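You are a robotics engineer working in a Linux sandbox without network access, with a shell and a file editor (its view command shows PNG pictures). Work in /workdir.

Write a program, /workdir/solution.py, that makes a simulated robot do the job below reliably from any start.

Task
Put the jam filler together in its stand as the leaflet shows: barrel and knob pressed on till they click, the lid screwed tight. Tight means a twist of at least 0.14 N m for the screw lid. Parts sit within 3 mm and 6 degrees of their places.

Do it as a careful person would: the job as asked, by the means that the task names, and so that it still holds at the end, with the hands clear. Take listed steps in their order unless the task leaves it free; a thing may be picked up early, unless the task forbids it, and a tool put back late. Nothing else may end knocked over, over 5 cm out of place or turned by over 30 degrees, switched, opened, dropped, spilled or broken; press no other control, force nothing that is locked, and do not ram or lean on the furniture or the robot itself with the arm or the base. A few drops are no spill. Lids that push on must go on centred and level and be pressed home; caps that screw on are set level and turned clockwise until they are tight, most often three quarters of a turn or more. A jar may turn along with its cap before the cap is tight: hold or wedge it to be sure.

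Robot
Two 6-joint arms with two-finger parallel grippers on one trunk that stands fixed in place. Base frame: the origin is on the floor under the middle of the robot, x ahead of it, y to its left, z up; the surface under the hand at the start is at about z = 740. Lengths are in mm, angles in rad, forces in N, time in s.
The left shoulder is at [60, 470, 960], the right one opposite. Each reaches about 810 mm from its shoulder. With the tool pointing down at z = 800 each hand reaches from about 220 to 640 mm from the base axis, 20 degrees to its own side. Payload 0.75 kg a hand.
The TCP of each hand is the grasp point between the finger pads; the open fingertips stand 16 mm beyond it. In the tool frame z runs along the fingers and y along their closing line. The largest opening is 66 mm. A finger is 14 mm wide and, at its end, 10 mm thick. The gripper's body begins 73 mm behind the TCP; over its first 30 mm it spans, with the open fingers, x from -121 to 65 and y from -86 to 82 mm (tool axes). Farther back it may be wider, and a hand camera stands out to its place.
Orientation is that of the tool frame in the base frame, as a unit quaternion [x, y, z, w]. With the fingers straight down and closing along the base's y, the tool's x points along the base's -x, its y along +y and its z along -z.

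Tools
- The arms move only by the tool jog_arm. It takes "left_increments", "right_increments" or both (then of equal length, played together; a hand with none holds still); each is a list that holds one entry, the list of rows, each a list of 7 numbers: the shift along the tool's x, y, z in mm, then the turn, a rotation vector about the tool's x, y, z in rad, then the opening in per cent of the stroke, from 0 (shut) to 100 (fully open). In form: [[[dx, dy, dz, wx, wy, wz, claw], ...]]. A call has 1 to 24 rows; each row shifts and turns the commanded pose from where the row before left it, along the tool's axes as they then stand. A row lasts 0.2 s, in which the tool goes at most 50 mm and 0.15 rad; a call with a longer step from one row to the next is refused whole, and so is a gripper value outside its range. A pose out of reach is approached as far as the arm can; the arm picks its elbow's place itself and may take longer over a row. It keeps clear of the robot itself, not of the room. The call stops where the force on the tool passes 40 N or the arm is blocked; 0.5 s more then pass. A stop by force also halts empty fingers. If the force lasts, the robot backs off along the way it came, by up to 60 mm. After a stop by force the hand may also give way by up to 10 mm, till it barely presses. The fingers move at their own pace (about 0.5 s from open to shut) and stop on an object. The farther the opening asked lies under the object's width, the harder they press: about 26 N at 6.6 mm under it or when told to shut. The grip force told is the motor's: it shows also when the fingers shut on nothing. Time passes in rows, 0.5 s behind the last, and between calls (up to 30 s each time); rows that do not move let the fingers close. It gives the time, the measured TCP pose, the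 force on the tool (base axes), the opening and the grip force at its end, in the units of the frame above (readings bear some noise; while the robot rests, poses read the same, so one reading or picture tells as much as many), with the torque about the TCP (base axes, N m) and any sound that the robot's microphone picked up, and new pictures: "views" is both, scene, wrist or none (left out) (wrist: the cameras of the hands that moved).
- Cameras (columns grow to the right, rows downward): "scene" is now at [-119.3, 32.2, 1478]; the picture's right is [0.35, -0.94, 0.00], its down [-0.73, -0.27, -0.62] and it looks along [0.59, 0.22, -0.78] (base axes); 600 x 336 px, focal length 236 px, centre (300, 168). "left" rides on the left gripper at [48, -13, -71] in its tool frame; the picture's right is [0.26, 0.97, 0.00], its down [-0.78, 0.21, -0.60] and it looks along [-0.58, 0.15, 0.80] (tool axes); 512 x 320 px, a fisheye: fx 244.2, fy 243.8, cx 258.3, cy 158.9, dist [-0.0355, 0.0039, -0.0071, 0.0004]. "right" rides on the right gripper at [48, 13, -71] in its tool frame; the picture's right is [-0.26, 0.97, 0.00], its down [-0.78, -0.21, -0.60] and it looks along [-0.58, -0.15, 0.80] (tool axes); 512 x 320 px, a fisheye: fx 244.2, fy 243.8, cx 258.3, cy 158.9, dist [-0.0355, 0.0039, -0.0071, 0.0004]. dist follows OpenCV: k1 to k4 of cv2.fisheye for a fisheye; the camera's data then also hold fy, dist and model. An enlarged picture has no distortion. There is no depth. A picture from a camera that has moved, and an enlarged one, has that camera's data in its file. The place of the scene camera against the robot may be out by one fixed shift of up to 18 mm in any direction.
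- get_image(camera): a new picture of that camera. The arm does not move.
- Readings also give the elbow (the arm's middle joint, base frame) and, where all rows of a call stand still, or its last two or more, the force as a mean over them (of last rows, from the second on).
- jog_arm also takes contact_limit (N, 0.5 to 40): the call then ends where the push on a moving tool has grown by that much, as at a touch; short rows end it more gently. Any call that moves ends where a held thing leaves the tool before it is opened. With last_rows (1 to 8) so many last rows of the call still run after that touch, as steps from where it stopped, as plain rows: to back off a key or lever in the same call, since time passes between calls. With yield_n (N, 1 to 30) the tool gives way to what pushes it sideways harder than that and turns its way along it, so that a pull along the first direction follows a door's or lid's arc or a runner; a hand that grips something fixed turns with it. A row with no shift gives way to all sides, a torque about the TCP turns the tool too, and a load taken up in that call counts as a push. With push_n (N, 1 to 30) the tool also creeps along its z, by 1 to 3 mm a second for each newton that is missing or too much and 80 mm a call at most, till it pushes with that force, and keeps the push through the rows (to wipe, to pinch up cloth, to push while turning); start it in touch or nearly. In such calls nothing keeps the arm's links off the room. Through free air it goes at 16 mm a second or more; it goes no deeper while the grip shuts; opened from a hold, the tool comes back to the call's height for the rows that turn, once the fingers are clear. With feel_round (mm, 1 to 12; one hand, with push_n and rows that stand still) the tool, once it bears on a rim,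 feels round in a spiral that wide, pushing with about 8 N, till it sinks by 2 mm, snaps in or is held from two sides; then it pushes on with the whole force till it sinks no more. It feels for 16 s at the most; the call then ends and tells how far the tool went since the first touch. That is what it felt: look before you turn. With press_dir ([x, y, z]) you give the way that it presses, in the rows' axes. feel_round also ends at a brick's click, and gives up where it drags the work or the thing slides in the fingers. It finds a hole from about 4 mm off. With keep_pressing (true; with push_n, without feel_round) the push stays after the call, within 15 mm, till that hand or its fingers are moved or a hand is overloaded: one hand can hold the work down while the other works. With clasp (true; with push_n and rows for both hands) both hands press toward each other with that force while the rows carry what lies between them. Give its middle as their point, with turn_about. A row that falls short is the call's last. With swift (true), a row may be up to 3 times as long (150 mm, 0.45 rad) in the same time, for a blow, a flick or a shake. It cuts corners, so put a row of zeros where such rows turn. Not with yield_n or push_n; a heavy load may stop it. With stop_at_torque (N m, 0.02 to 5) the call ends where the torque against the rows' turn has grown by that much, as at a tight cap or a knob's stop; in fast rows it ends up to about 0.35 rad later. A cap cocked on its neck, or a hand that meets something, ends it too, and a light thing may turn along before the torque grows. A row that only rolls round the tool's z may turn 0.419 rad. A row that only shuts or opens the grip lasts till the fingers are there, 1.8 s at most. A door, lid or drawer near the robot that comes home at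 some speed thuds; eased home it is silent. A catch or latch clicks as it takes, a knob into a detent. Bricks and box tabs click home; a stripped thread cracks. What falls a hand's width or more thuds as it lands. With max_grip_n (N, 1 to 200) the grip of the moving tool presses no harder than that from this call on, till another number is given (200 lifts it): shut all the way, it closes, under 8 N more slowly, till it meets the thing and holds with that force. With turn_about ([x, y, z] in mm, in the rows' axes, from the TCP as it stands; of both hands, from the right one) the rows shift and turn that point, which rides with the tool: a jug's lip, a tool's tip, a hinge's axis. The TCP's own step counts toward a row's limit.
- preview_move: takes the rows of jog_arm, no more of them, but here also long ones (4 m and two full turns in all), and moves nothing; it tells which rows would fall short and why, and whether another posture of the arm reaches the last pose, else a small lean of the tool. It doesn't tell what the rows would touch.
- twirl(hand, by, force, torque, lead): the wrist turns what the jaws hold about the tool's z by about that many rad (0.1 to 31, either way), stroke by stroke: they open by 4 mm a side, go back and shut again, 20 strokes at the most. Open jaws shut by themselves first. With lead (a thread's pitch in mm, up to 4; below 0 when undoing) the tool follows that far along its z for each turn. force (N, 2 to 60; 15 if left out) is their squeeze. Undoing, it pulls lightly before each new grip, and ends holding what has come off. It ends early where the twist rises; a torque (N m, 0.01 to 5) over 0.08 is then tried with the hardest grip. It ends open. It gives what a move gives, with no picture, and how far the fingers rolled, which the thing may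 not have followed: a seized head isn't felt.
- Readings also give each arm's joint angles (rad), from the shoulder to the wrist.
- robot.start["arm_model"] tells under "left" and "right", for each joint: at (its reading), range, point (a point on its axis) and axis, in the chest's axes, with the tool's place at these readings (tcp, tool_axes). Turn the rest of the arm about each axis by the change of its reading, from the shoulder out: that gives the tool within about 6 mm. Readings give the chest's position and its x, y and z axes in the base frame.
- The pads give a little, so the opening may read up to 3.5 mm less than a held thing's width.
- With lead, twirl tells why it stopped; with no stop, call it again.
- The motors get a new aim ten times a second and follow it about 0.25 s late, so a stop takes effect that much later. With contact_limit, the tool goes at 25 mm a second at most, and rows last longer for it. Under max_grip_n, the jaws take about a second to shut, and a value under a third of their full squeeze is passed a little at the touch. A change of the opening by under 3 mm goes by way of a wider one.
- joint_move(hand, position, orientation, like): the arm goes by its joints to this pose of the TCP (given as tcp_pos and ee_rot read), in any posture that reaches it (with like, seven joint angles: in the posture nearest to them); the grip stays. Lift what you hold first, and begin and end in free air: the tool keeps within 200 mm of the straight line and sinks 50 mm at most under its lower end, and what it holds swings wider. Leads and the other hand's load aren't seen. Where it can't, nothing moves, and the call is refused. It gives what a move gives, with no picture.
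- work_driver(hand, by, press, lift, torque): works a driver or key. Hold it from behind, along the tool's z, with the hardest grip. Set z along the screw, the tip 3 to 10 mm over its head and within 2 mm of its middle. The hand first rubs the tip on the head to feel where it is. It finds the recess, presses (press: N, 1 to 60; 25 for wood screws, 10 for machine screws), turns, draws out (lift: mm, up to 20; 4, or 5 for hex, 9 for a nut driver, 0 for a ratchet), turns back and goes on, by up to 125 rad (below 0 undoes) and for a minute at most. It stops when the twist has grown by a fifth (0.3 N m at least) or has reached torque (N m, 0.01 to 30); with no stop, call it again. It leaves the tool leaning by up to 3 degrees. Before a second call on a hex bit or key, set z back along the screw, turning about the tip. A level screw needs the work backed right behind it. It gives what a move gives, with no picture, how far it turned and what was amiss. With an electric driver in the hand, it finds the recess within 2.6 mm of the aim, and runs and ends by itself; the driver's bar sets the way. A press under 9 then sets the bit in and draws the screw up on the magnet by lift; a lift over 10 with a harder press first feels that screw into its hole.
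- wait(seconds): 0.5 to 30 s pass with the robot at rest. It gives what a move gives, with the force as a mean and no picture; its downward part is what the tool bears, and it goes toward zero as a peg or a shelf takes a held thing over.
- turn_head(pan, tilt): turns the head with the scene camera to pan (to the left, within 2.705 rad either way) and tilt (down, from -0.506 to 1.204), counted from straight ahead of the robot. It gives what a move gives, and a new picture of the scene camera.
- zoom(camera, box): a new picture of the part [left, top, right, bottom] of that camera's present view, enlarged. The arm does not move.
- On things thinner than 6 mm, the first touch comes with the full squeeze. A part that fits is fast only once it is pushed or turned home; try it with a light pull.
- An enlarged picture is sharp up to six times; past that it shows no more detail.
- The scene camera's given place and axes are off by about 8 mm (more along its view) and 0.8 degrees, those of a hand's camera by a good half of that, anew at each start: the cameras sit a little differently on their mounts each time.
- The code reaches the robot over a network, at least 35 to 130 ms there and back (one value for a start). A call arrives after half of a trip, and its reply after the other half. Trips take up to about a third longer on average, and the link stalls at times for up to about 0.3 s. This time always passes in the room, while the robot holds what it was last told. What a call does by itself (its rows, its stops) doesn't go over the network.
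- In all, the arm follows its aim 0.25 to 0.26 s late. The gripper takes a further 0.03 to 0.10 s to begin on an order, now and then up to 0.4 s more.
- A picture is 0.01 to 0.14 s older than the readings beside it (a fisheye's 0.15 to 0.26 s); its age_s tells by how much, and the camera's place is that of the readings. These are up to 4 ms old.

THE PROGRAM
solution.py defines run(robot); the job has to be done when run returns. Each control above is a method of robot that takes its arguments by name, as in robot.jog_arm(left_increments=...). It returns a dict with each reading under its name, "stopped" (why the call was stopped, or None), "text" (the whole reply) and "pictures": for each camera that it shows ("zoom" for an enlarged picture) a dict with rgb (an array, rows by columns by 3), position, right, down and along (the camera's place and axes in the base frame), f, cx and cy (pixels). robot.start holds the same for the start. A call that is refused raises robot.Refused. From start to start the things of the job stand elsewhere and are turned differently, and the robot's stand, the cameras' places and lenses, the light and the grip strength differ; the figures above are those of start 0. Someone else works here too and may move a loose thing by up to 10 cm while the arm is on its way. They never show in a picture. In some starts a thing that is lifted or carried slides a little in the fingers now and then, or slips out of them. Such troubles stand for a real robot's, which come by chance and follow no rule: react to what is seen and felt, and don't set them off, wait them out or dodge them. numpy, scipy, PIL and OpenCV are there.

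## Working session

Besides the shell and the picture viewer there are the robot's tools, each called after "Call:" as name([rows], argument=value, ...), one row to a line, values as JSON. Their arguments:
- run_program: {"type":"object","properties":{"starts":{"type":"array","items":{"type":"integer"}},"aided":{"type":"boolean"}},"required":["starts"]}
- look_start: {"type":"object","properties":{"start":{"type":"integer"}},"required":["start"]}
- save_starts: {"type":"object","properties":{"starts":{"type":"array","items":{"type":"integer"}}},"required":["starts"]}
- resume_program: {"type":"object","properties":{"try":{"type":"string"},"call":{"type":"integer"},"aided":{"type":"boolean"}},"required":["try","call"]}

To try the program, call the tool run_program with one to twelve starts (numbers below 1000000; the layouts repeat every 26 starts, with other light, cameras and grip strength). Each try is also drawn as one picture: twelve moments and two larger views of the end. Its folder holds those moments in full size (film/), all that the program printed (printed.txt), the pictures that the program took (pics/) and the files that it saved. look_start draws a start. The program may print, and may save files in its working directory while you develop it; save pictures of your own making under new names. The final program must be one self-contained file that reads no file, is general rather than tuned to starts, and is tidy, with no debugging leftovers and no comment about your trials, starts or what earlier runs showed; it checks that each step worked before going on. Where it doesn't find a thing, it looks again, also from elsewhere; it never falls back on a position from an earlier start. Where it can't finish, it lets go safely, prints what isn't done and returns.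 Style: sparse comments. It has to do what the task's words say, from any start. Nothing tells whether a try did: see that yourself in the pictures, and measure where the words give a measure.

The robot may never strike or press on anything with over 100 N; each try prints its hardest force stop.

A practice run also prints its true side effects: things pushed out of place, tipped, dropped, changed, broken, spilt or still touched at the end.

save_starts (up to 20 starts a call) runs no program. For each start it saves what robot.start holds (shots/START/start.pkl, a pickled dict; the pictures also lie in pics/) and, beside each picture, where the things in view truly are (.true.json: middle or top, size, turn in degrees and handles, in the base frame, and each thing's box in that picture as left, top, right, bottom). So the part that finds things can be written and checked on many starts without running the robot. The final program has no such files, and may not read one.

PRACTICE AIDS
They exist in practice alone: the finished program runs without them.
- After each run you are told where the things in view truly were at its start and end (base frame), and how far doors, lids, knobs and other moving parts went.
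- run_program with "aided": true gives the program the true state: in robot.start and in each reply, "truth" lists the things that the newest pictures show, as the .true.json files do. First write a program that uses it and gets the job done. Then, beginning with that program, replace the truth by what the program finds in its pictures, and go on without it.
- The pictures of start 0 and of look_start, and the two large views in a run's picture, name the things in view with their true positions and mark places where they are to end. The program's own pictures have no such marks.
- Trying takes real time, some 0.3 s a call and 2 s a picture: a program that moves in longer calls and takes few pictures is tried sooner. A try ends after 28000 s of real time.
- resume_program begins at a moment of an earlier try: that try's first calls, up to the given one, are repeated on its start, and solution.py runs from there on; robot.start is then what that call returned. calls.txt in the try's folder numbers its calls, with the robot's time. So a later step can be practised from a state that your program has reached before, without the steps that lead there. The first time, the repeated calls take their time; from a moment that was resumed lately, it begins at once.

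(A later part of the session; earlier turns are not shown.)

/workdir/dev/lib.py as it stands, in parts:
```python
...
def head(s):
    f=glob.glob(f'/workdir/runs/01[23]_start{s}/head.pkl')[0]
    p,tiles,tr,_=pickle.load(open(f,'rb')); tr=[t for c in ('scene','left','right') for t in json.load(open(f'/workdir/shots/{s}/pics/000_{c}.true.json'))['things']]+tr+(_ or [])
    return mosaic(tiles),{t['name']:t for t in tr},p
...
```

```bash
cd /workdir && cat src/30_view.py src/35_things.py
```

```text
# ---------------------------------------------------------------- pictures

class View:
    """An undistorted picture with the pose of its camera."""

    def __init__(self, picture, camera=None):
        self.rgb = picture["rgb"].astype(np.float32)
        self.f, self.middle = picture["f"], np.array([picture["cx"], picture["cy"]]) - 0.5
        self.camera = camera_pose(picture) if camera is None else camera
        self.eye = self.camera[:3, 3]
        self.size = np.array(self.rgb.shape[1::-1])
        self.log = np.log(self.rgb + 25)
        self.cache = {}

    def project(self, points):
        local = (points - self.eye) @ self.camera[:3, :3]
        return self.middle + self.f * local[..., :2] / np.maximum(local[..., 2:], 1)

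    def ray(self, pixel):
        return unit(self.camera[:3, :3] @ np.append((pixel - self.middle) / self.f, 1))

    def scale(self, point):
        return self.f / max((point - self.eye) @ self.camera[:3, 2], 20)

    def sample(self, image, pixels):
        pixels = pixels.astype(np.float32)
        return cv2.remap(image, pixels[..., 0], pixels[..., 1], cv2.INTER_LINEAR)

    def slopes(self, blur):
        """Colour gradient as a tensor (xx, xy, yy), and the curvature of the green channel likewise."""
        if blur not in self.cache:
            smooth = cv2.GaussianBlur(self.log, (0, 0), blur)
            gx, gy = (cv2.Sobel(smooth, cv2.CV_32F, i, 1 - i, scale=blur / 8) for i in (1, 0))
            green = smooth[..., 1]
            self.cache[blur] = (
                cv2.merge([(gx * gx).mean(2), (gx * gy).mean(2), (gy * gy).mean(2)]),
                cv2.merge([cv2.Sobel(green, cv2.CV_32F, 2 - i, i, scale=blur ** 2 / 4) for i in range(3)]))
        return self.cache[blur]

    def field(self, shrink):
        """Edge directions as doubled angles on a picture shrunk by that factor."""
        if ("field", shrink) not in self.cache:
            xx, xy, yy = cv2.split(self.slopes(1.0 if shrink < 4 else 1.5)[0])
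            field = cv2.merge([xx - yy, 2 * xy]) / (xx + yy + FAINT ** 2)[..., None]
            field = cv2.GaussianBlur(field, (0, 0), 0.55 * shrink)
            field = cv2.resize(field, None, fx=1 / shrink, fy=1 / shrink, interpolation=cv2.INTER_LINEAR)
            self.cache["field", shrink] = cv2.split(field)
        return self.cache["field", shrink]

    def outline(self, shape, T, step, others=(), margin=0):
        """The shape's visible edge points, with their pixels and normals in the picture."""
        eye = apply(inv(T), self.eye)
        points, tangents, lines = shape.edges(eye, step)
        keep = ~shape.hides(points, eye)
        points, tangents, lines = apply(T, points[keep]), tangents[keep] @ T[:3, :3].T, lines[keep]
        pixels = self.project(points)
        keep = ((pixels > 2 - margin) & (pixels < self.size - 3 + margin)).all(1)
        for other, at in others:
            keep &= ~other.hides(apply(inv(at), points), apply(inv(at), self.eye))
        normals = unit(self.project(points + 0.2 * tangents) - pixels)[:, ::-1] * [1, -1]
        return points[keep], pixels[keep], normals[keep], lines[keep]

    def sweep(self, shape, T, radius, shrink, others=()):
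        """How well the outline matches at each shift of up to radius pixels; and the shifts."""
        step = max(2.0 * shrink / self.scale(apply(T, shape.centre)), shape.reach / 14)
        _, pixels, normals, _ = self.outline(shape, T, step, others, radius)
        r = int(radius / shrink)
        score = np.zeros((2 * r + 1, 2 * r + 1), np.float32)
        if len(pixels) > 8:
            cells = np.round((pixels + 0.5) / shrink - 0.5).astype(int)
            low, size = cells.min(0) - r, np.ptp(cells, axis=0) + 2 * r + 1
            shift = np.float32([[1, 0, -low[0]], [0, 1, -low[1]]])
            nx, ny = normals.T
            for image, weights in zip(self.field(shrink), (nx * nx - ny * ny, 2 * nx * ny)):
                patch = cv2.warpAffine(image, shift, tuple(map(int, size)), flags=cv2.INTER_NEAREST)
                kernel = np.zeros(size[::-1] - 2 * r, np.float32)
                np.add.at(kernel, tuple((cells - low - r).T[::-1]), weights / len(cells))
                score += cv2.matchTemplate(patch, kernel, cv2.TM_CCORR)
        return score, np.arange(-r, r + 1) * shrink

    def nearest_edges(self, pixels, normals, lines, spread, blur):
        """For each outline point: the offset of the likeliest edge along its normal, and a weight."""
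        span = int(2.5 * spread) + 2
        offsets = np.arange(-span, span + 1.0)
        probes = pixels[:, None] + offsets[None, :, None] * normals[:, None]
        nx, ny = normals.T
        across = np.c_[nx * nx, 2 * nx * ny, ny * ny][:, None]
        tensor, curvature = (self.sample(image, probes) for image in self.slopes(blur))
        power = (tensor * across).sum(2)
        strength = np.sqrt(np.maximum(power - 4 * (tensor[..., 0] + tensor[..., 2] - power), 0))
        strength[lines] = np.maximum((curvature * across).sum(2)[lines], 0)
        left, here, right = strength[:, :-2], strength[:, 1:-1], strength[:, 2:]
        peak = (here > left) & (here >= right)
        where = offsets[1:-1] + np.where(peak, 0.5 * (right - left) / (2 * here - left - right + 1e-9 + ~peak), 0)
        weight = peak * here ** 2 / (here ** 2 + FAINT ** 2) * np.exp(-0.5 * (where / spread) ** 2)
        best = (weight * here ** 0.3).argmax(1)
        rows = np.arange(len(best))
        return where[rows, best], weight[rows, best]

    def fit(self, shape, T, others=(), spread=1.5, slack=(20.0, 0.1), prior=None):
        """Draws the outline onto the edges. Gives the pose and the share of the outline that was met.

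        spread is the first search width (mm); slack is how far place and turn may be off the prior.
        """
        prior = T if prior is None else prior
        scale = self.scale(apply(T, shape.centre))
        blur = 1.0 if scale < 4.5 else 1.5
        final = 0.9 * blur
        stiffness = 1 / np.concatenate([np.broadcast_to(s, 3) for s in slack]) ** 2
        quality = 0.0
        for width in np.r_[np.geomspace(max(spread * scale, final), final, 8), final, final]:
            points, pixels, normals, lines = self.outline(shape, T, max(1.3, shape.reach / 35), others)
            if len(points) < 12:
                return T, 0.0
            offset, weight = self.nearest_edges(pixels, normals, lines, width, blur)
            quality = weight.mean()
            centre = apply(T, shape.centre)
            pull = np.stack([((self.project(points + 0.1 * e) - pixels) * normals).sum(1) / 0.1 for e in np.eye(3)], 1)
            J = np.c_[pull, np.cross(points - centre, pull)]
            W = weight / (1.5 * width) ** 2
            off = np.r_[apply(prior, shape.centre) - centre, rotvec(prior @ inv(T))]
            move = np.linalg.solve(J.T @ (J * W[:, None]) + np.diag(stiffness), J.T @ (W * offset) + stiffness * off)
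            T = shifted(turned(T, rot(move[3:]), centre), move[:3])
        return T, quality

    def find(self, shape, T, radius, others=(), depths=(0,), tries=3, **options):
        """Searches round a guessed pose, by up to radius mm across the view, then fits."""
        centre = apply(T, shape.centre)
        scale, distance = self.scale(centre), norm(centre - self.eye)
        shrink = max(2, round(scale * 1.0))
        peaks = []
        for depth in depths:
            at = shifted(T, unit(centre - self.eye) * depth)
            score, shifts = self.sweep(shape, at, radius * scale, shrink, others)
            for value, shift in summits(score, shifts, tries):
                ray = self.ray(self.project(centre) + shift)
                forward = self.camera[:3, 2]
                length = (distance + depth) * (unit(centre - self.eye) @ forward) / (ray @ forward)
                peaks.append((value, shifted(T, self.eye + ray * length - centre)))
        peaks.sort(key=lambda peak: -peak[0])
        return max((self.fit(shape, at, others, prior=T, **options) for _, at in peaks[:tries]), key=lambda r: r[1])


def camera_pose(picture):
    R = np.array([picture["right"], picture["down"], picture["along"]]).T
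    return pose(picture["position"], Rotation.from_matrix(R).as_matrix())


def summits(score, shifts, count):
    rows, columns = np.nonzero(score >= cv2.dilate(score, np.ones((5, 5), np.uint8)))
    order = np.argsort(-score[rows, columns])[:count]
    return [(score[rows[i], columns[i]], shifts[[columns[i], rows[i]]]) for i in order]


FAINT = 0.012


# ---------------------------------------------------------------- things

class Thing:
    """Something on the counter: its shape, colour, the height of its coloured middle, and its pose if known."""

    def __init__(self, name, shape, colour=None, heart=0.0):
        self.name, self.shape, self.colour, self.heart = name, shape, colour, Z * heart
        self.pose = None

    def attitudes(self):
        yield [rot(Z * a) for a in deg(np.arange(0, 360, 12))]


class Part(Thing):
    """A round part. lying is its tilt on its side; grips are (height, width); seat is its height in the stand."""

    def __init__(self, name, shape, colour, heart, lying, grips, seat):
        super().__init__(name, shape, colour, heart)
        self.lying, self.grips, self.seat = deg(lying), grips, seat
        self.rims = shape.rims()

    def attitudes(self):
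        """Sets of likely turns, the likeliest first."""
        def leaning(tilts, count):
            return [rot(bearing(a) * tilt) for tilt in tilts for a in np.arange(count) * 2 * np.pi / count]

        yield [np.eye(3)]
        if self.shape.height < 30:
            yield leaning(deg([15, 30, 45]), 8) + leaning([self.lying], 16) + [rot(X * np.pi)]
        else:
            tilts = self.lying + deg(np.array([-13, 0, 11] if self.colour else [0]))
            yield leaning(tilts, 60 if self.colour else 30) + [rot(X * np.pi)]

    @property
    def tilt(self):
        return angle(self.pose[:3, 2], Z)


COLOURS = {
    "wood": lambda r, g, b: (r > 1.22 * b) & (r < 2.2 * b) & (g > 0.7 * r) & (g < r),
    "dark": lambda r, g, b: (np.maximum(r, b) < 0.62) & (b < 1.45 * g) & (r < 1.25 * b),
    "red": lambda r, g, b: (r > 2 * g) & (r > 2 * b) & (r > 0.4),
    "yellow": lambda r, g, b: (g > 2.4 * b) & (g > 0.6 * r) & (r > 0.5),
    "blue": lambda r, g, b: (b > 1.8 * r) & (b > 1.3 * g) & (g > 1.25 * r),
    "white": lambda r, g, b: np.minimum(np.minimum(r, g), b) > 1.17,
}


class Counter:
    """What is known of the counter, and how to find things on it in a picture."""

    def __init__(self):
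        self.leaflet = Thing("leaflet", LEAFLET)
        self.board = Thing("board", BOARD, "wood", 9)
        self.stand = Thing("stand", STAND, "dark", 12)
        self.nozzle = Part("nozzle", NOZZLE, None, 55, 70, [(69, 52)], 23)
        self.barrel = Part("barrel", BARREL, None, 40, 90, [(64, 46), (45, 46)], 95)
        self.piston = Part("piston", PISTON, "blue", 8, 99, [(88, 9.8), (55, 9.8), (30, 9.8)], 105)
        self.lid = Part("lid", LID, "white", 14, 90, [(11, 54)], 161)
        self.collar = Part("collar", COLLAR, "yellow", 7, 90, [(9.5, 28)], 183)
        self.knob = Part("knob", KNOB, "red", 18, 63, [(18, 38)], 207)
        self.parts = [self.nozzle, self.barrel, self.piston, self.lid, self.collar, self.knob]
        self.built = []
        self.edge = None

    def placed(self, without=()):
        return [t for t in [self.leaflet, self.board, self.stand] + self.parts
                if t.pose is not None and t not in without]

    def bodies(self, without=()):
        return [(t.shape, t.pose) for t in self.placed(without)]

    def inland(self, points):
        """How far these points are from the counter's front edge."""
        return points[..., 0] - np.polyval(self.edge, points[..., 1])

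    def ground(self, points, margin=0.0):
        """The height of the counter or the board under these points."""
        local = abs(apply(inv(self.board.pose), points)[..., :2])
        return TABLE + 9.0 * (local < np.array([95, 130]) + margin).all(-1)

    def hover(self, thing, T):
        """How high the thing would be over what bears it."""
        if not isinstance(thing, Part):
            return T[2, 3] - TABLE
        points = apply(T, thing.rims)
        heights = points[:, 2] - self.ground(points) + 1000 * (self.inland(points) < 0)
        return heights.min() % 1000 if heights.min() > 500 else heights.min()

    def grounded(self, thing, T, eye):
        """The pose moved along the line of sight till it rests."""
        ray = unit(apply(T, thing.shape.centre) - eye)
        for _ in range(2):
            T = shifted(T, ray * self.hover(thing, T) / -ray[2])
        return T

    def is_free(self, thing, T):
        """Whether the thing could be there, given the others."""
        centre = apply(T, thing.heart)
        before_leaflet = self.leaflet.pose is None or not (
            (p := apply(inv(self.leaflet.pose), centre))[0] > 0 and abs(p[1]) < 260)
        centre[2] = max(centre[2], TABLE + 16)
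        clear = all(t.shape.gap(apply(inv(t.pose), centre)) > 2 for t in self.placed([thing]))
        return clear and before_leaflet and self.inland(centre) > -25


class Overview:
    """A picture of the counter, with its colours measured against the counter's own."""

    CELL = 2.0
    CORNER = np.array([190.0, -430.0])
    GRID = np.stack(np.meshgrid(np.arange(190, 800, CELL), np.arange(-430, 620, CELL), indexing="ij"), -1)

    def __init__(self, view, counter):
        self.view, self.counter = view, counter
        middle = self.plan(view.rgb, TABLE)[90:220, 60:460].reshape(-1, 3)
        self.colours = view.rgb / np.median(middle[middle.sum(1) > 0], 0).astype(np.float32)

    def plan(self, image, height):
        """The image as seen from above, if all it shows lay at that height."""
        return self.view.sample(image, self.view.project(np.insert(self.GRID, 2, height, -1)))

    def front_edge(self):
        grey = cv2.blur(self.plan(self.colours, TABLE).max(2), (9, 1))
        drop = np.minimum(grey[2:] - grey[:-2], 0.25)
        beyond = cv2.blur(np.minimum(grey, 1), (1, 15), anchor=(0, 14))[:-2]
        columns = np.arange(80, 480, 4)
        score = (drop * (beyond < 0.75))[:, columns]
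        y = self.GRID[0, columns, 1]
        lines = [(slope, x) for slope in np.arange(-0.15, 0.15, 0.005) for x in range(225, 400, 2)]
        rows = np.array([(slope * y + x - self.CORNER[0]) / self.CELL - 0.5 for slope, x in lines]).astype(int)
        return lines[score[rows.clip(0), np.arange(len(y))].mean(1).argmax()]

    def unexplained(self):
        """Where, seen from above, edges crowd that belong to nothing known."""
        xx, _, yy = cv2.split(self.view.slopes(1.0)[0])
        edges = np.float32(xx + yy > FAINT ** 2)
        for shape, T in self.counter.bodies([self.counter.board]):
            pixels = self.view.outline(shape, T, 5.0, margin=1000)[1]
            if len(pixels) > 2:
                cv2.fillConvexPoly(edges, cv2.convexHull(np.int32(pixels)), 0)
        plan = self.plan(edges, TABLE + 25) * (self.counter.inland(self.GRID) > 0)
        return np.uint8(cv2.blur(plan, (19, 19)) > 0.12)

    def seeds(self, thing):
        """Where the thing's colour shows on the counter; without a colour, a grid of places."""
        height = TABLE + 4 + min(thing.heart[2], 25)
        if thing.colour is None:
            grid = np.insert(self.GRID[10:270:45, 35::45].reshape(-1, 2), 2, height, -1)
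            busy = cv2.dilate(self.unexplained(), np.ones((55, 55), np.uint8))[10:270:45, 35::45].ravel()
            return [(p, 62) for p in grid[busy > 0] if self.counter.inland(p) > -45]
        mask = COLOURS[thing.colour](*cv2.split(self.plan(self.colours, height)))
        mask &= self.counter.inland(self.GRID) > (0 if thing.colour == "dark" else -20)
        large = not isinstance(thing, Part)
        mask = cv2.morphologyEx(mask.astype(np.uint8), cv2.MORPH_OPEN, np.ones((13, 13) if large else (2, 2)))
        _, _, stats, centres = cv2.connectedComponentsWithStats(mask)
        blobs = [(np.append(self.CORNER + c[::-1] * self.CELL, height), s[4]) for s, c in zip(stats[1:], centres[1:])]
        blobs = [b for b in blobs if b[1] > (600 if large else 12) and self.counter.is_free(thing, pose(b[0] - thing.heart))]
        return [(p, 45 if large else 18) for p, _ in sorted(blobs, key=lambda b: -b[1])[:4]]

    def find_leaflet(self):
        guesses = [pose((x, y, TABLE), rot(Z * a)) for x in (620, 680) for y in (-40, 40, 120)
                   for a in deg(np.arange(-12, 13, 3))]
        return self.best(self.counter.leaflet, [(T, 55) for T in guesses], 4)

    def best(self, thing, guesses, keep):
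        """Sweeps round each guess, fits the most promising and gives the best pose with its quality."""
        view, counter, shape = self.view, self.counter, thing.shape
        large = not isinstance(thing, Part)
        peaks = []
        for T, radius in guesses:
            centre = apply(T, shape.centre)
            scale, pixel = view.scale(centre), view.project(centre)
            if (abs(pixel - view.size / 2) > view.size / 2 + radius * scale).any():
                continue
            score, shifts = view.sweep(shape, T, radius * scale, max(2, round(scale * (2.5 if large else 1.2))))
            for value, shift in summits(score, shifts, 2):
                ray = view.ray(pixel + shift)
                peaks.append((value, shifted(T, view.eye + ray * (centre[2] - view.eye[2]) / ray[2] - centre)))
        found = []
        for _, T in sorted(peaks, key=lambda peak: -peak[0]):
            if thing is counter.leaflet or counter.is_free(thing, T):
                others = [b for b in counter.bodies([thing, counter.leaflet]) if not large]
                slack = (15, 0.02) if large else (10, 0.02 if T[2, 2] > 0.99 else 0.15)
                for spread in (4, 1.5) if large else (1.5,):
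                    T, quality = view.fit(shape, T, others, spread, slack)
                found.append((T, quality))
                if len(found) == keep:
                    break
        return max(found, key=lambda f: f[1], default=(None, 0.0))

    def find(self, thing):
        seeds = self.seeds(thing)
        best = (None, 0.0)
        for rank, attitudes in enumerate(thing.attitudes()):
            guesses = [(self.counter.grounded(thing, pose(p - R @ thing.heart, R), self.view.eye), radius)
                       for p, radius in seeds for R in attitudes]
            T, quality = self.best(thing, guesses, 6)
            if quality > best[1] + 0.03 * rank:
                best = (T, quality)
            if best[1] > (0.85 if thing.colour else 0.62):
                break
        return best
```

```bash
cd /workdir && cat src/40_kinematics.py src/50_arm.py dev/dbg.py dev/lib.py dev/t5.py dev/fing.py
```

```text
# ---------------------------------------------------------------- kinematics

JOINT_AXES = (Z, Y, Y, Z, Y, Z)
LINKS = [pose(p) for p in ((0, 0, 0), (60, 0, 300), (0, 0, 300), (0, 0, 0), (0, 0, 0), (0, 0, 199.7))]
LOWEST = np.array([-2.9, -1.7, 0.42, -2.95, 0.25, -2.95])
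HIGHEST = np.array([2.9, 1.15, 2.8, 2.95, 1.85, 2.95])


def chain(shoulder, q):
    """The frames of the six joints, then the tool's."""
    T, frames = pose(shoulder), []
    for axis, link, value in zip(JOINT_AXES, LINKS, q):
        frames.append(T @ pose(R=rot(axis * value)))
        T = frames[-1] @ link
    return frames + [T]


def jacobian(shoulder, q):
    """Shift and turn of the tool for each joint's turn."""
    *frames, tool = chain(shoulder, q)
    axes = np.array([T[:3, :3] @ a for T, a in zip(frames, JOINT_AXES)])
    return np.c_[np.cross(axes, tool[:3, 3] - [T[:3, 3] for T in frames]), axes].T


def inverse(shoulder, T):
    """Joint angles for one or many tool poses, with the wrist bent down; out of reach the arm is straight."""
    upper, kink, fore = np.hypot(60, 300), np.arctan2(60, 300), 300
    x, y, z = np.moveaxis(T[..., :3, 3] - 199.7 * T[..., :3, 2] - shoulder, -1, 0)
    yaw, out = np.arctan2(y, x), np.hypot(x, y)
    bend = np.arccos(np.clip((out ** 2 + z ** 2 - upper ** 2 - fore ** 2) / (2 * upper * fore), -1, 1))
    lean = np.arctan2(out, z) - np.arctan2(fore * np.sin(bend), upper + fore * np.cos(bend))
    forearm = Rotation.from_euler("ZY", np.stack([yaw, lean + bend], -1)).as_matrix()
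    M = np.swapaxes(forearm, -1, -2) @ T[..., :3, :3]
    return np.stack([yaw, lean - kink, bend + kink, np.arctan2(M[..., 1, 2], M[..., 0, 2]),
                     np.arccos(np.clip(M[..., 2, 2], -1, 1)), np.arctan2(M[..., 2, 1], -M[..., 2, 0])], -1)


def tool_axes(heading, pitch):
    """Fingers down, leaning by pitch towards the heading, closing across it."""
    return rot(Z * heading) @ rot(Y * (np.pi - pitch))


# ---------------------------------------------------------------- one arm

class Arm:
    """Moves one arm by its readings, allowing for the slack of its joints and for their zero offsets."""

    def __init__(self, robot, side):
        self.robot, self.side = robot, side
        start = robot.start
        self.shoulder = np.add(start["chest position"], start["arm_model"][side]["point"][1])
        self.signs = np.array([-1, 1, 1, -1, 1, -1]) if side == "left" else np.ones(6)
        self.offsets, self.bias, self.way = np.zeros((3, 6))
        self.claw, self.adrift, self.sounds = 100.0, False, ""
        self.read(start)
        self.command = self.q.copy()
        self.fisheye = start["pictures"][side]
        self.lens = inv(self.hand) @ camera_pose(self.fisheye)

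    def read(self, reply):
        q = np.array(reply[f"{self.side}_joint angles"])[[0, 1, 3, 4, 5, 6]] * self.signs
        rounding = reply[f"{self.side}_tcp_pos"] - self.tool(q)[:3, 3]
        self.q = q + np.linalg.pinv(jacobian(self.shoulder, q)[:3]) @ rounding
        self.force = np.array(reply[f"{self.side}_contact_force"])
        self.torque = np.array(reply[f"{self.side}_wrist_torque"])
        self.opening = reply[f"{self.side}_opening"]
        self.reply = reply
        return reply

    def tool(self, q):
        return chain(self.shoulder, q)[-1]

    @property
    def hand(self):
        return self.tool(self.q + self.offsets)

    def joints(self, T):
        return inverse(self.shoulder, T) - self.offsets

    def lag(self, q, way):
        """Reading minus command, for joints that last turned that way."""
        out = norm((chain(self.shoulder, q)[4][:3, 3] - self.shoulder)[:2])
        rising = np.array([-2.3, 0.045 * out - 15, -2, -2.5, -1, -2])
        falling = np.array([2.7, 0.1 * out - 2, 10, 1, 5, 3])
        return (rising * (1 + way) + falling * (1 - way)) / 2000

    def jog(self, commands, **options):
        """Runs through these joint commands; false if the robot stopped on the way."""
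        rows, at = [], self.tool(self.command)
        for command in commands:
            step = inv(at) @ self.tool(command)
            count = int(max(norm(step[:3, 3]) / 48, norm(rotvec(step)) / 0.145)) + 1
            for i in range(count):
                row = inv(blend(pose(), step, i / count)) @ blend(pose(), step, (i + 1) / count)
                rows.append([*map(float, row[:3, 3]), *map(float, rotvec(row)), self.claw])
            at = at @ step
        self.command = commands[-1]
        for i in range(0, len(rows), 24):
            if self.read(self.robot.jog_arm(**{f"{self.side}_increments": [rows[i:i + 24]]}, **options))["stopped"]:
                log("STOPPED", self.side, self.reply["stopped"])  # DBG
                self.command, self.way, self.adrift = self.q - self.lag(self.q, 0), np.zeros(6), True
                self.bias = np.zeros(6)
                return False
        return True

    def follow(self, path, free=True, **options):
        """Passes through these joint readings. In free air it learns how far the joints fall short."""
        before, at, commands = self.q, self.q, []
        for q in path:
            self.way = np.where(abs(q - at) > 0.001, np.sign(q - at), 0.6 * self.way)
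            commands.append(q - self.lag(q, self.way) - self.bias)
            at = q
        if not self.jog(commands, **options):
            return False
        if free:
            moved = abs(self.q - before) > 0.001
            self.bias += np.where(moved, 0.7, 0.5) * (abs(self.way) == 1) * (self.q - at)
        return True

    def line(self, goal, stride=25, **options):
        start = self.hand
        step = inv(start) @ goal
        count = int(max(norm(step[:3, 3]) / stride, norm(rotvec(step)) / 0.1)) + 1
        return self.follow([self.joints(blend(start, goal, (i + 1) / count)) for i in range(count)], **options)

    def settle(self, goal, point=(0, 0, 0), within=0.6, tries=8):
        """Brings this point of the hand to where the goal has it; the last bit by the wrist, which has least slack."""
        for _ in range(tries):
            hand = self.hand
            miss, turn = apply(goal, point) - apply(hand, point), rotvec(goal @ inv(hand))
            log("  settle", miss, np.degrees(turn))  # DBG
            if abs(miss[2]) > 1.2 + within or norm(miss[:2]) > 2.5 + within or norm(turn) > deg(1.3):
                path = [self.joints(goal)]
            elif norm(miss[:2]) > within:
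                J = jacobian(self.shoulder, self.q + self.offsets)
                J[:3] += np.cross(J[3:].T, hand[:3, :3] @ point).T
                weights = np.array([1, 1, 0.3, 30, 30, 30])
                A = np.vstack([J * weights[:, None], np.diag([400, 400, 400, 20, 20, 20])])
                move = np.linalg.lstsq(A, np.r_[np.r_[miss, turn] * weights, np.zeros(6)], rcond=None)[0]
                path = [self.q + move]
            else:
                return True
            if not self.follow(path):
                break
        return False


import pickle, os, time
np.set_printoptions(precision=1, suppress=True, linewidth=200)
LOG=open('log.txt','a')
def log(*a):
    print(*a,file=LOG,flush=True)
import glob,pickle,json,sys,time
from PIL import Image
for _f in sorted(glob.glob('/workdir/src/*.py')): exec(compile(open(_f).read(),_f,'exec'))
np.set_printoptions(precision=2,suppress=True,linewidth=170)
def loadpic(f):
    p={k:(np.array(v) if isinstance(v,list) else v) for k,v in json.load(open(f.replace('.png','.json'))).items()}
    p['rgb']=np.array(Image.open(f).convert('RGB')); return p
def draw(v,items,k=1,text=None,others=(),flip=False):
    im=cv2.resize(v.rgb.astype(np.uint8),None,fx=k,fy=k,interpolation=cv2.INTER_CUBIC)
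    for s,T in items:
        P,px,n,l=v.outline(s,T,max(1.3,s.reach/35),others)
        if len(P)==0: continue
        o,w=v.nearest_edges(px,n,l,1.2,1.0)
        for p,ww in zip(px,w): cv2.circle(im,tuple(np.round(((p+0.5)*k-0.5)*16).astype(int)),14,(0,255,0) if ww>0.3 else (255,0,255),-1,cv2.LINE_AA,4)
    if flip: im=np.ascontiguousarray(im[::-1,::-1])
    if text: cv2.putText(im,text,(3,14),0,0.5,(255,255,0),1,cv2.LINE_AA)
    return im
def sheet(ims,nc,out='/tmp/a.png',size=None):
    if size: ims=[cv2.resize(i,(size,int(size*i.shape[0]/i.shape[1])),interpolation=cv2.INTER_AREA) for i in ims]
    h=max(i.shape[0] for i in ims); w=max(i.shape[1] for i in ims); nr=(len(ims)+nc-1)//nc
    W=np.zeros((h*nr,w*nc,3),np.uint8)
    for k,i in enumerate(ims): W[h*(k//nc):h*(k//nc)+i.shape[0],w*(k%nc):w*(k%nc)+i.shape[1]]=i
    Image.fromarray(W).save(out)
def mosaic(tiles):
    rgb=np.vstack([np.hstack([t['rgb'] for t in tiles[3*j:3*j+3]]) for j in range(len(tiles)//3)])
    return dict(tiles[0],rgb=rgb)
def head(s):
    f=glob.glob(f'/workdir/runs/01[23]_start{s}/head.pkl')[0]
    p,tiles,tr,_=pickle.load(open(f,'rb')); tr=[t for c in ('scene','left','right') for t in json.load(open(f'/workdir/shots/{s}/pics/000_{c}.true.json'))['things']]+tr+(_ or [])
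    return mosaic(tiles),{t['name']:t for t in tr},p
HEADS=[s for s in range(26) if s not in (15,24)]
exec(open('/workdir/dev/lib.py').read())
NAMES=dict(board='drying board',stand='filler stand',nozzle='long nozzle',barrel='barrel',piston='piston',lid='screw lid',collar='stop collar',knob='knob')
ims=[]
for s in (map(int,sys.argv[1:]) if sys.argv[1:] else HEADS):
    m,t,p=head(s); v=View(m); c=Counter(); o=Overview(v,c); t0=time.time()
    c.edge=o.front_edge(); c.leaflet.pose,q=o.find_leaflet()
    line=f'{s:2d} e{c.edge[1]} lf{q:.2f} '; items=[(LEAFLET,c.leaflet.pose)]; base=None
    for th in (c.board,c.stand,c.knob,c.collar,c.piston,c.lid,c.nozzle,c.barrel):
        T,q=o.find(th)
        if T is None: line+=f'{th.name} NONE '; continue
        items.append((th.shape,T))
        th.pose=c.grounded(th,T,v.eye); tr=t[NAMES[th.name]]
        cen=apply(th.pose,th.shape.centre if th.name!='stand' else (0,12,0)); e=cen[:2]-tr['centre'][:2]
        if base is None: base=e
        e=norm(e-base); tilt=np.degrees(angle(T[:3,2],Z))
        bad=e>13 or abs(tilt-tr['tilt'])>12
        if th.name=='stand': bad|=abs((np.degrees(np.arctan2(T[1,0],T[0,0]))-tr['yaw']+180)%360-180)>4
        line+=f"{th.name[:2]}{q:.2f}"+(f"[e{e:.0f} t{tilt:.0f}/{tr['tilt']:.0f}]" if bad or tr['tilt']>3 else '')+('!! ' if bad else ' ')
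    print(line,f'{time.time()-t0:.0f}s',flush=True)
    ims.append(draw(v,items)[60:660,350:1600])
sheet(ims[:4],1)
exec(open('/workdir/dev/lib.py').read())
d=pickle.load(open('runs/011_start15/grip.pkl','rb'))
def fingers(o,p):
    a,t0,b0,b1,s,t1,g=p
    return Group([(Taper((-a,a,sg*(o/2+g),sg*(o/2+g+t0),16),(-b0,b1,sg*(o/2+s),sg*(o/2+t1),-12)),np.eye(4)) for sg in (1,-1)],(0,0,5))
data=[]
for k in (4,5,6,8,9,10):
    s,p,P,R,o=d[k]; print(np.percentile(p['rgb'][...,1],[5,15,25,50,75])); p=dict(p,rgb=np.maximum(p['rgb'],0.55*np.percentile(p['rgb'],75)));data.append((s,View(p,inv(pose(P,R))@camera_pose(p)),o))
x=np.array([5,1.5,12,12,1,12,0, 0,0,0, 0,0,0.])
def T_of(x,s): return pose(x[7:10] if s=='right' else x[10:13])
for it,w in enumerate([16]*5+[8]*5+[4]*8+[2]*12):
    H=np.diag([1/9]*7+[1/100]*6); g=np.zeros(13); Q=[]
    for s,v,o in data:
        sh=fingers(o,x[:7]); T=T_of(x,s)
        P,px,n,l=v.outline(sh,T,1.0)
        off,wt=v.nearest_edges(px,n,l,w,1.0); Q.append(wt.mean())
        # jacobian through bilinear coordinates
        loc=P-T[:3,3]; sg=np.sign(loc[:,1]); u=(16-loc[:,2])/28
        a,t0,b0,b1,ss,t1,gg=x[:7]
        x0=-a+(a-b0)*u; x1=a+(b1-a)*u; cx=(loc[:,0]-x0)/(x1-x0)
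        y0=gg+(ss-gg)*u; y1=gg+t0+(t1-gg-t0)*u; cy=(abs(loc[:,1])-o/2-y0)/(y1-y0)
        pull=np.stack([((v.project(P+0.1*e)-px)*n).sum(1)/0.1 for e in np.eye(3)],1)
        J=np.zeros((len(P),13))
        J[:,0]=pull[:,0]*(1-u)*(2*cx-1); J[:,1]=pull[:,1]*sg*(1-u)*cy
        J[:,2]=-pull[:,0]*u*(1-cx); J[:,3]=pull[:,0]*u*cx
        J[:,4]=pull[:,1]*sg*u*(1-cy); J[:,5]=pull[:,1]*sg*u*cy; J[:,6]=0
        i=7 if s=='right' else 10; J[:,i:i+3]=pull
        W=wt/w**2; H+=J.T@(J*W[:,None]); g+=J.T@(W*off)
    x+=np.linalg.solve(H,g); (it%5==4) and print(x,np.array(Q))
ims=[]
for s,v,o in data:
    v.rgb=255*(v.rgb/255)**0.6; ims.append(draw(v,[(fingers(o,x[:7]),T_of(x,s))],flip=True))
sheet(ims,3)
```

```bash
cd /workdir && (OMP_NUM_THREADS=1 python3 dev/t5.py 0 1 2 3 4 5 6 7 8 9 10 11 > /tmp/t5a.txt 2>&1 &) ; (OMP_NUM_THREADS=1 python3 dev/t5.py 12 13 14 16 17 18 19 20 21 22 23 25 > /tmp/t5b.txt 2>&1 &) ; ls runs tools pics start0 start0/pics; cat dev/base0.py; cat dev/calib.py; cat start0/pics/000_right.json
```

```text
pics:

runs:
002_start1
004_start2
005_start2
006_start2
007_start2
008_start2
008_start5
009_start0
009_start22
009_start4
009_start8
010_start15
010_start28
011_start15
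012_start0
012_start1
012_start10
012_start11
012_start2
012_start3
012_start4
012_start5
012_start6
012_start7
012_start8
012_start9
013_start12
013_start13
013_start14
013_start16
013_start17
013_start18
013_start19
013_start20
013_start21
013_start22
013_start23
013_start25
014_start13
014_start2
014_start21
015_start6
016_start6

start0:
pics

start0/pics:
000_left.json
000_left.png
000_right.json
000_right.png
000_scene.json
000_scene.png

tools:
sheet.py
import numpy as np, pickle, os, time
from scipy.spatial.transform import Rotation as Rot
import cv2
np.set_printoptions(precision=2, suppress=True, linewidth=160)

def proj(p, X):
    d = np.atleast_2d(X)-p['position']
    x,y,z = d@p['right'], d@p['down'], d@p['along']
    if p.get('model')=='fisheye':
        r=np.hypot(x,y)+1e-9; t=np.arctan2(r,z); k=p['dist']
        td=t*(1+k[0]*t**2+k[1]*t**4+k[2]*t**6+k[3]*t**8)
        return np.c_[p['cx']+p['f']*td*x/r, p['cy']+p['fy']*td*y/r]
    return np.c_[p['cx']+p['f']*x/z, p['cy']+p['f']*y/z]

def toolR(head, pitch, roll=0):
    return (Rot.from_euler('z',head)*Rot.from_euler('y',-pitch)*Rot.from_quat([0,1,0,0])*Rot.from_euler('z',roll)).as_matrix()

class Arm:
    def __init__(s, robot, side):
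        s.robot, s.side = robot, side
        s.take(robot.start); s.cp, s.cR = s.p.copy(), s.R.copy(); s.claw=100
    def take(s, r):
        s.r=r
        s.p=np.array(r[s.side+'_tcp_pos'],float); s.R=Rot.from_quat(r[s.side+'_ee_rot']).as_matrix()
        s.F=np.array(r[s.side+'_contact_force']); s.T=np.array(r[s.side+'_wrist_torque']); s.open=r[s.side+'_opening']
        s.q=np.array(r[s.side+'_joint angles'])
    def jm(s,p,R,**k):
        r=s.robot.joint_move(hand=s.side, position=list(map(float,p)), orientation=Rot.from_matrix(R).as_quat().tolist(),**k)
        s.take(r); s.cp,s.cR=np.array(p,float),R.copy(); return r
    def rows(s,rows,**k):
        r=s.robot.jog_arm(**{s.side+'_increments':[[list(map(float,x)) for x in rows]]},**k)
        s.take(r); return r
    def to(s,p,R=None,step=25,hold=0,claw=None,**k):
        R=s.cR if R is None else R
        if claw is not None: s.claw=claw
        w=Rot.from_matrix(s.cR.T@R).as_rotvec(); d=np.array(p)-s.cp
        n=int(max(1,np.ceil(np.linalg.norm(d)/step),np.ceil(np.linalg.norm(w)/0.12)))
        rows=[]; Rc=s.cR
        for i in range(n):
            rows.append([*(Rc.T@d/n),*(w/n),s.claw]); Rc=Rc@Rot.from_rotvec(w/n).as_matrix()
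        rows+=[[0]*6+[s.claw]]*hold
        for i in range(0,len(rows),24): r=s.rows(rows[i:i+24],**k)
        s.cp,s.cR=np.array(p,float),R.copy()
        return r
    def err(s):
        return s.p-s.cp, np.degrees(Rot.from_matrix(s.R@s.cR.T).as_rotvec())

LOG=open('log.txt','a')
def log(*a):
    print(*a,file=LOG,flush=True)
def camof(arm):
    sg=1 if arm.side=='left' else -1
    c=np.array([48,-13*sg,-71.]); A=np.array([[0.26*sg,0.97,0],[-0.78,0.21*sg,-0.6],[-0.58,0.15*sg,0.8]])
    return dict(position=arm.p+arm.R@c,right=arm.R@A[0],down=arm.R@A[1],along=arm.R@A[2],f=244.2,fy=243.8,cx=258.3,cy=158.9,dist=[-0.0355,0.0039,-0.0071,0.0004],model='fisheye')
def snap(robot,arm,X,rad):
    c=camof(arm); u,v=proj(c,X)[0]; h=244*rad/np.linalg.norm(X-c['position'])
    z=robot.zoom(camera=arm.side,box=[int(max(0,u-h)),int(max(0,v-h)),int(min(512,u+h)),int(min(320,v+h))])
    return z

UP=np.hypot(300,60); UPA=np.arctan2(60,300); FORE=300.; HAND=199.7
def rz(a): c,s=np.cos(a),np.sin(a); return np.array([[c,-s,0],[s,c,0],[0,0,1]])
def ry(a): c,s=np.cos(a),np.sin(a); return np.array([[c,0,s],[0,1,0],[-s,0,c]])
def sh(side): return np.array([60,470 if side=='left' else -470,960.])
def fk(side,q):
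    H=rz(q[0]); E=sh(side)+H@ry(q[1]+UPA)@[0,0,UP]; Rf=H@ry(q[1]+q[2]); W=E+Rf[:,2]*FORE
    R=Rf@rz(q[3])@ry(q[4])@rz(q[5]); return W+R[:,2]*HAND,R
def ik(side,p,R):
    W=p-R[:,2]*HAND-sh(side); h=np.arctan2(W[1],W[0]); r=np.hypot(W[0],W[1]); d=np.hypot(r,W[2])
    c=(d*d-UP*UP-FORE*FORE)/(2*UP*FORE)
    if abs(c)>1: return None
    e=np.arccos(c); a=np.arctan2(r,W[2])-np.arctan2(FORE*np.sin(e),UP+FORE*np.cos(e))
    q2=a-UPA; q3=e+UPA; M=(rz(h)@ry(q2+q3)).T@R
    return np.array([h,q2,q3,np.arctan2(M[1,2],M[0,2]),np.arccos(np.clip(M[2,2],-1,1)),np.arctan2(M[2,1],-M[2,0])])
def qread(arm):
    q=arm.q[[0,1,3,4,5,6]].copy()
    if arm.side=='left': q[[0,3,5]]*=-1
    return q
exec(open('/workdir/dev/lib.py').read())
from scipy.spatial import cKDTree
M={
'long nozzle':(dict(rt=3.5,zt=30,rc=4.5,rb=22,zb=52,zf=62,zg=72,rs=19.6,zs=80,rr=17.6,ri=16.6),
 lambda p:Lathe([(0,0,0),(p['rt']-1,0,0),(p['rt'],1,0),(p['rt'],p['zt'],0),(p['rc'],p['zt'],1),(p['rb'],p['zb'],1),(p['rb'],p['zf'],0),(26,p['zf'],1),(26,p['zg'],1),(p['rs'],p['zg'],0),(p['rs'],p['zs'],1),(p['rr'],82,0),(p['ri'],82,1),(p['ri'],56,0),(0,56,0)])),
'barrel':(dict(ro=22.7,ri=20,rc=21.5,zc=78,b0=69,b1=79,l0=22,dl=12,rl=22.8),
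 lambda p:Lathe([(p['ri'],2,0),(p['rc'],0,0),(p['ro'],0,1),(p['ro'],p['b0'],0),(23,p['b0']+.1,1),(23,80,1),(p['rc'],80,0),(p['ri'],p['zc'],1)],lines=[(p['rl'],p['l0']+i*p['dl']) for i in range(4)])),
'piston':(dict(rh=19.5,zh=13,rr=5,zr=102,rt=3.5,zt=111,r0=2,rb=18,zb=1.5),
 lambda p:Lathe([(0,0,0),(p['rb'],0,1),(p['rh'],p['zb'],0),(p['rh'],p['zh'],1),(p['rr'],p['zh'],1),(p['rr'],p['zr']-1,0),(p['rr']-1,p['zr'],0),(p['rt'],p['zr'],0),(p['rt'],p['zt'],0),(p['r0'],113,0),(0,113,0)])),
'screw lid':(dict(zt=18,rt=26,zs=17,rb=11,rh=5.5,zi=14),
 lambda p:Lathe([(23.5,0,1),(27,0,1),(27,p['zs'],0),(p['rt'],p['zt'],1),(p['rb'],p['zt'],0),(p['rb'],22,1),(p['rh'],22,1),(p['rh'],p['zi'],1),(23.5,p['zi'],0)])),
'stop collar':(dict(rc=7,zc=10.5,rh=5.5,h=12),
 lambda p:Lathe([(p['rh'],1.5,0),(7,0,1),(14,0,1),(14,p['h'],1),(p['rc'],p['h'],1),(p['rh'],p['zc'],1)])),
'knob':(dict(rs=12,zs=12,z1=14,z2=19.5,f=3.5),
 lambda p:Lathe([(3.7,0,1),(p['rs'],0,1),(p['rs'],p['zs'],0),(17,p['zs'],0),(19,p['z1'],0),(19,p['z2'],0),(19-0.29*p['f'],23-0.29*(23-p['z2']),0),(19-p['f'],23,0),(0,23,0),(0,12,0),(3.7,12,0)])),
'filler stand':(dict(ri=22.6,ro=29,z0=68,z1=82,rp=7,py=60,by=12,bh=10,aw=12,az=76,ah=10,ph=85),
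 lambda p:Group([(Lathe([(p['ri'],p['z0'],1),(p['ro'],p['z0'],1),(p['ro'],p['z1'],1),(p['ri'],p['z1'],1)]),pose()),
   (Lathe([(0,10,0),(p['rp'],10,0),(p['rp'],p['ph']-1,0),(p['rp']-1,p['ph'],1),(0,p['ph'],0)]),pose((0,p['py'],0))),
   (Slab((120,135,p['bh']),3),pose((0,p['by'],p['bh']/2))),(Slab((p['aw'],30,p['ah']),1.5),pose((0,42,p['az'])))],(0,10,40))),
}
def calib(name,items,its=8,sp=(1.2,.8,.6,.4,.3,.3,.25,.25)):
    p,mk=M[name]; p=dict(p); keys=list(p); K=len(keys)
    for it in range(its):
        s=mk(p); pert=[mk({**p,k:p[k]+0.15}) for k in keys]
        H=np.eye(K)/1.0**2; g=np.zeros(K)
        for r in items:
            v=r['v']; r['F'],r['q']=v.fit(s,r['F'],spread=sp[it],slack=(50,0.3))
            T=r['F']; P,px,n,l=v.outline(s,T,1.3); sc=v.scale(T[:3,3]); wd=max(1.0,sp[it]*sc)
            o,w=v.nearest_edges(px,n,l,wd,1.0)
            pull=np.stack([((v.project(P+0.1*e)-px)*n).sum(1)/0.1 for e in np.eye(3)],1)
            Jp=np.c_[pull,np.cross(P-T[:3,3],pull)]
            eye=apply(inv(T),v.eye); Pl=apply(inv(T),P); Js=[]
            for s2 in pert:
                Q,t,_=s2.edges(eye,0.25); _,j=cKDTree(Q).query(Pl); d=Q[j]-Pl; d-=t[j]*(d*t[j]).sum(1)[:,None]
                d[np.linalg.norm(d,axis=1)>0.5]=0
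                Js.append(((d@T[:3,:3].T)*pull).sum(1)/0.15)
            Js=np.array(Js).T; W=w/wd**2
            A=Jp.T@(Jp*W[:,None])+np.diag([1e-4]*3+[1]*3); B=Jp.T@(Js*W[:,None]); Ai=np.linalg.inv(A)
            H+=Js.T@(Js*W[:,None])-B.T@Ai@B; g+=Js.T@(W*o)-B.T@Ai@(Jp.T@(W*o))
        d=np.clip(np.linalg.solve(H,g)*1.4,-1.5,1.5)
        for k,x in zip(keys,d): p[k]+=x
    print(name,{k:round(float(x),2) for k,x in p.items()},np.round([r['q'] for r in items],2))
    return mk(p)
if __name__=='__main__':
    res=pickle.load(open('/tmp/res.pkl','rb')); ims=[]
    extra={'long nozzle':[('007_start2','006',(561,303,740))],'barrel':[('007_start2','019',(558,28,740))],'piston':[('007_start2','026',(317,232,740))],'screw lid':[('007_start2','026',(306,156,740))],'stop collar':[('007_start2','042',(556,-51,740)),('007_start2','019',(556,-51,740))],'knob':[('007_start2','049',(521,203,749))],'filler stand':[]}
    for name in sys.argv[1:] or M:
        items=[r for r in res if r['name']==name]
        if name=='filler stand': items=items[::3]+[items[9]]
        for run,n,p in extra[name]: items.append(dict(d=dict(pic=loadpic(f'runs/{run}/pics/{n}_zoom.png')),T=pose(p)))
        s=M[name][1](M[name][0])
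        for r in items:
            r['v']=View(r['d']['pic']); r['F'],r['q']=r['v'].find(s,r['T'],40,depths=(-20,-10,0,10,20),tries=4)
        s=calib(name,items)
        ims+=[draw(r['v'],[(s,r['F'])],text='%.2f'%r['q'],flip=True) for r in (items[0],items[-1])]
    sheet(ims,4,size=450)
{"position": [275.5, -132.2, 1119.3], "right": [0.2547, 0.967, -0.0094], "down": [0.7805, -0.1997, 0.5924], "along": [0.5709, -0.1582, -0.8056], "f": 244.2, "cx": 258.3, "cy": 158.9, "fy": 243.8, "dist": [-0.0355, 0.0039, -0.0071, 0.0004], "model": "fisheye", "age_s": 0.205}
```

View /workdir/start0/pics/000_scene.png

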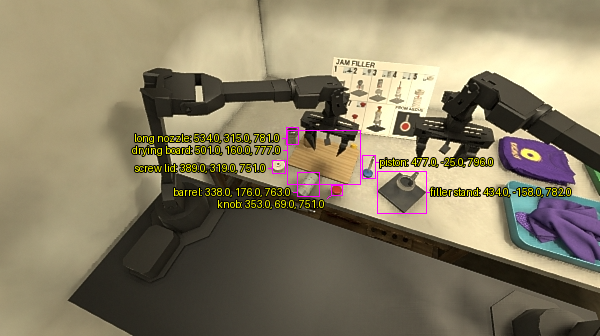

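```bash
cd /workdir && cat > dev/layouts.py <<'EOF'
import json,glob,pickle,numpy as np
NAMES=dict(board='drying board',stand='filler stand',nozzle='long nozzle',barrel='barrel',piston='piston',lid='screw lid',collar='stop collar',knob='knob',leaflet='filler leaflet')
def layout(s):
    tr=[t for c in ('scene','left','right') for t in json.load(open(f'/workdir/shots/{s}/pics/000_{c}.true.json'))['things']]
    f=glob.glob(f'/workdir/runs/01[23]_start{s}/head.pkl')
    if f:
        p,tiles,a,b=pickle.load(open(f[0],'rb')); tr+=a+(b or [])
    return {t['name']:t for t in tr}
if __name__=='__main__':
    for s in range(26):
        L=layout(s); out=f'{s:2d} '
        for k,n in NAMES.items():
            if n not in L: out+=f'{k[:2]} ?  '; continue
            t=L[n]; c=t['centre']
            out+=f"{k[:2]}({c[0]:.0f},{c[1]:.0f}"+(f",y{t['yaw']:.0f}" if k in('board','stand','leaflet') or t['tilt']>3 else '')+(f",t{t['tilt']:.0f}" if t['tilt']>3 and k!='leaflet' else '')+') '
        print(out)
    print(L['filler stand'],L['barrel'])
EOF
python3 dev/layouts.py
```

```text
 0 bo(501,160,y-93) st(434,-158,y-121) no(534,315) ba(338,176,y79,t90) pi(477,-25) li(389,319) co(600,58,y-106,t26) kn(353,69) le ?  
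 1 bo(440,250,y-90) st(498,-99,y-91) no(531,422) ba(418,155) pi(409,314) li(309,190) co(374,451) kn(554,76) le ?  
 2 bo(440,250,y-90) st(344,18,y-162) no(561,303) ba(558,28) pi(317,232) li(306,156) co(556,-51) kn(526,195) le(722,106,y-91) 
 3 bo(440,300,y-90) st(369,-191,y169) no(314,339) ba(505,20) pi(395,273) li(350,118) co(453,434,y-29,t40) kn(520,108) le ?  
 4 bo(540,200,y-90) st(491,-142,y-17) no(658,75) ba(408,130) pi(346,312,y118,t109) li(524,47,y-93,t11) co(557,357) kn(436,45) le ?  
 5 bo(440,200,y-90) st(522,-222,y-113) no(496,152) ba(436,385) pi(593,177) li(312,216) co(538,2) kn(375,129) le ?  
 6 bo(440,200,y-90) st(418,-115,y-152) no(310,131) ba(471,239) pi(519,110) li(449,343,y68,t14) co(445,150) kn(335,42) le ?  
 7 bo(440,200,y-90) st(382,-123,y-71) no(490,231) ba(603,155,y-87,t90) pi(342,41) li(299,156) co(466,399) kn(525,78) le ?  
 8 bo(440,150,y-90) st(514,-247,y127) no(502,180) ba(302,210) pi(610,27,y-62,t83) li(420,322) co(339,79,y-119,t33) kn(349,-121) le(751,-22,y-86) 
 9 bo(440,200,y-90) st(487,-129,y-100) no(565,253) ba(308,235) pi(583,140) li(300,122) co(408,82) kn(383,25) le(737,69,y-86) 
10 bo(440,150,y-90) st(495,-201,y97) no(312,196) ba(310,90) pi(496,-22) li(473,182) co(474,347) kn(569,187) le(741,31,y-84) 
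11 bo(440,150,y-90) st(396,-151,y-18) no(562,194) ba(584,71) pi(297,81) li(295,161) co(513,-232) kn(509,-21) le ?  
12 bo(448,138,y-91) st(510,-247,y-15) no(513,299) ba(607,83,y-96,t90) pi(406,60) li(425,327) co(479,-34) kn(367,209) le(766,-22,y-91) 
13 bo(440,250,y-90) st(373,-199,y-17) no(562,334) ba(470,78) pi(338,-3) li(306,141) co(567,157) kn(558,52) le(742,75,y-92) 
14 bo(490,150,y-90) st(530,-211,y-3) no(424,126) ba(428,208) pi(352,222) li(466,330) co(564,79) kn(497,35) le ?  
15 bo(440,250,y-90) st(382,7,y179) no(354,206) ba(461,222) pi(545,-75) li(306,296) co(582,339) kn(374,376) le ?  
16 bo(490,200,y-90) st(513,-146,y47) no(502,215) ba(580,198) pi(353,273) li(357,166) co(419,87) kn(527,21) le ?  
17 bo(490,200,y-90) st(490,-160,y143) no(352,302) ba(631,250) pi(358,167) li(503,328) co(459,155) kn(423,319) le ?  
18 bo(440,200,y-90) st(494,-193,y78) no(566,238) ba(369,387) pi(530,146) li(615,341) co(428,54) kn(320,140,y-101,t61) le(751,63,y-96) 
19 bo(457,180,y-89) st(412,-145,y26) no(568,229) ba(307,1) pi(423,387) li(344,376) co(489,121) kn(549,-16) le ?  
20 bo(451,136,y-88) st(407,-249,y-5) no(529,151) ba(301,309) pi(449,196) li(316,141) co(532,267) kn(477,-55) le ?  
21 bo(440,150,y-90) st(508,-204,y120) no(539,76) ba(537,384) pi(555,-51) li(397,40) co(299,113) kn(601,225) le ?  
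22 bo(490,200,y-90) st(551,-173,y12) no(379,118) ba(629,373,y133,t90) pi(462,433,y4,t99) li(352,312) co(563,114) kn(499,17) le(770,22,y-88) 
23 bo(440,200,y-90) st(375,-180,y-81) no(554,-24) ba(465,119) pi(597,175) li(389,312) co(293,330) kn(476,197) le(768,87,y-91) 
24 bo(440,200,y-90) st(431,-155,y130) no(390,315) ba(434,205) pi(312,93) li(389,107) co(488,362) kn(494,-2) le ?  
25 bo(490,150,y-90) st(527,-148,y103) no(564,134) ba(530,334) pi(356,315) li(377,169,y-79,t12) co(464,254) kn(488,52) le ?  
{'name': 'filler stand', 'centre': [527.0, -148.0, 782.0], 'size': [120.0, 135.0, 85.0], 'yaw': 103.0, 'tilt': 0, 'foot_top_z': [740.0, 825.0]} {'name': 'barrel', 'centre': [530.0, 334.0, 780.0], 'size': [46.0, 46.0, 80.0], 'yaw': -63.0, 'tilt': 0, 'foot_top_z': [740.0, 820.0]}
```

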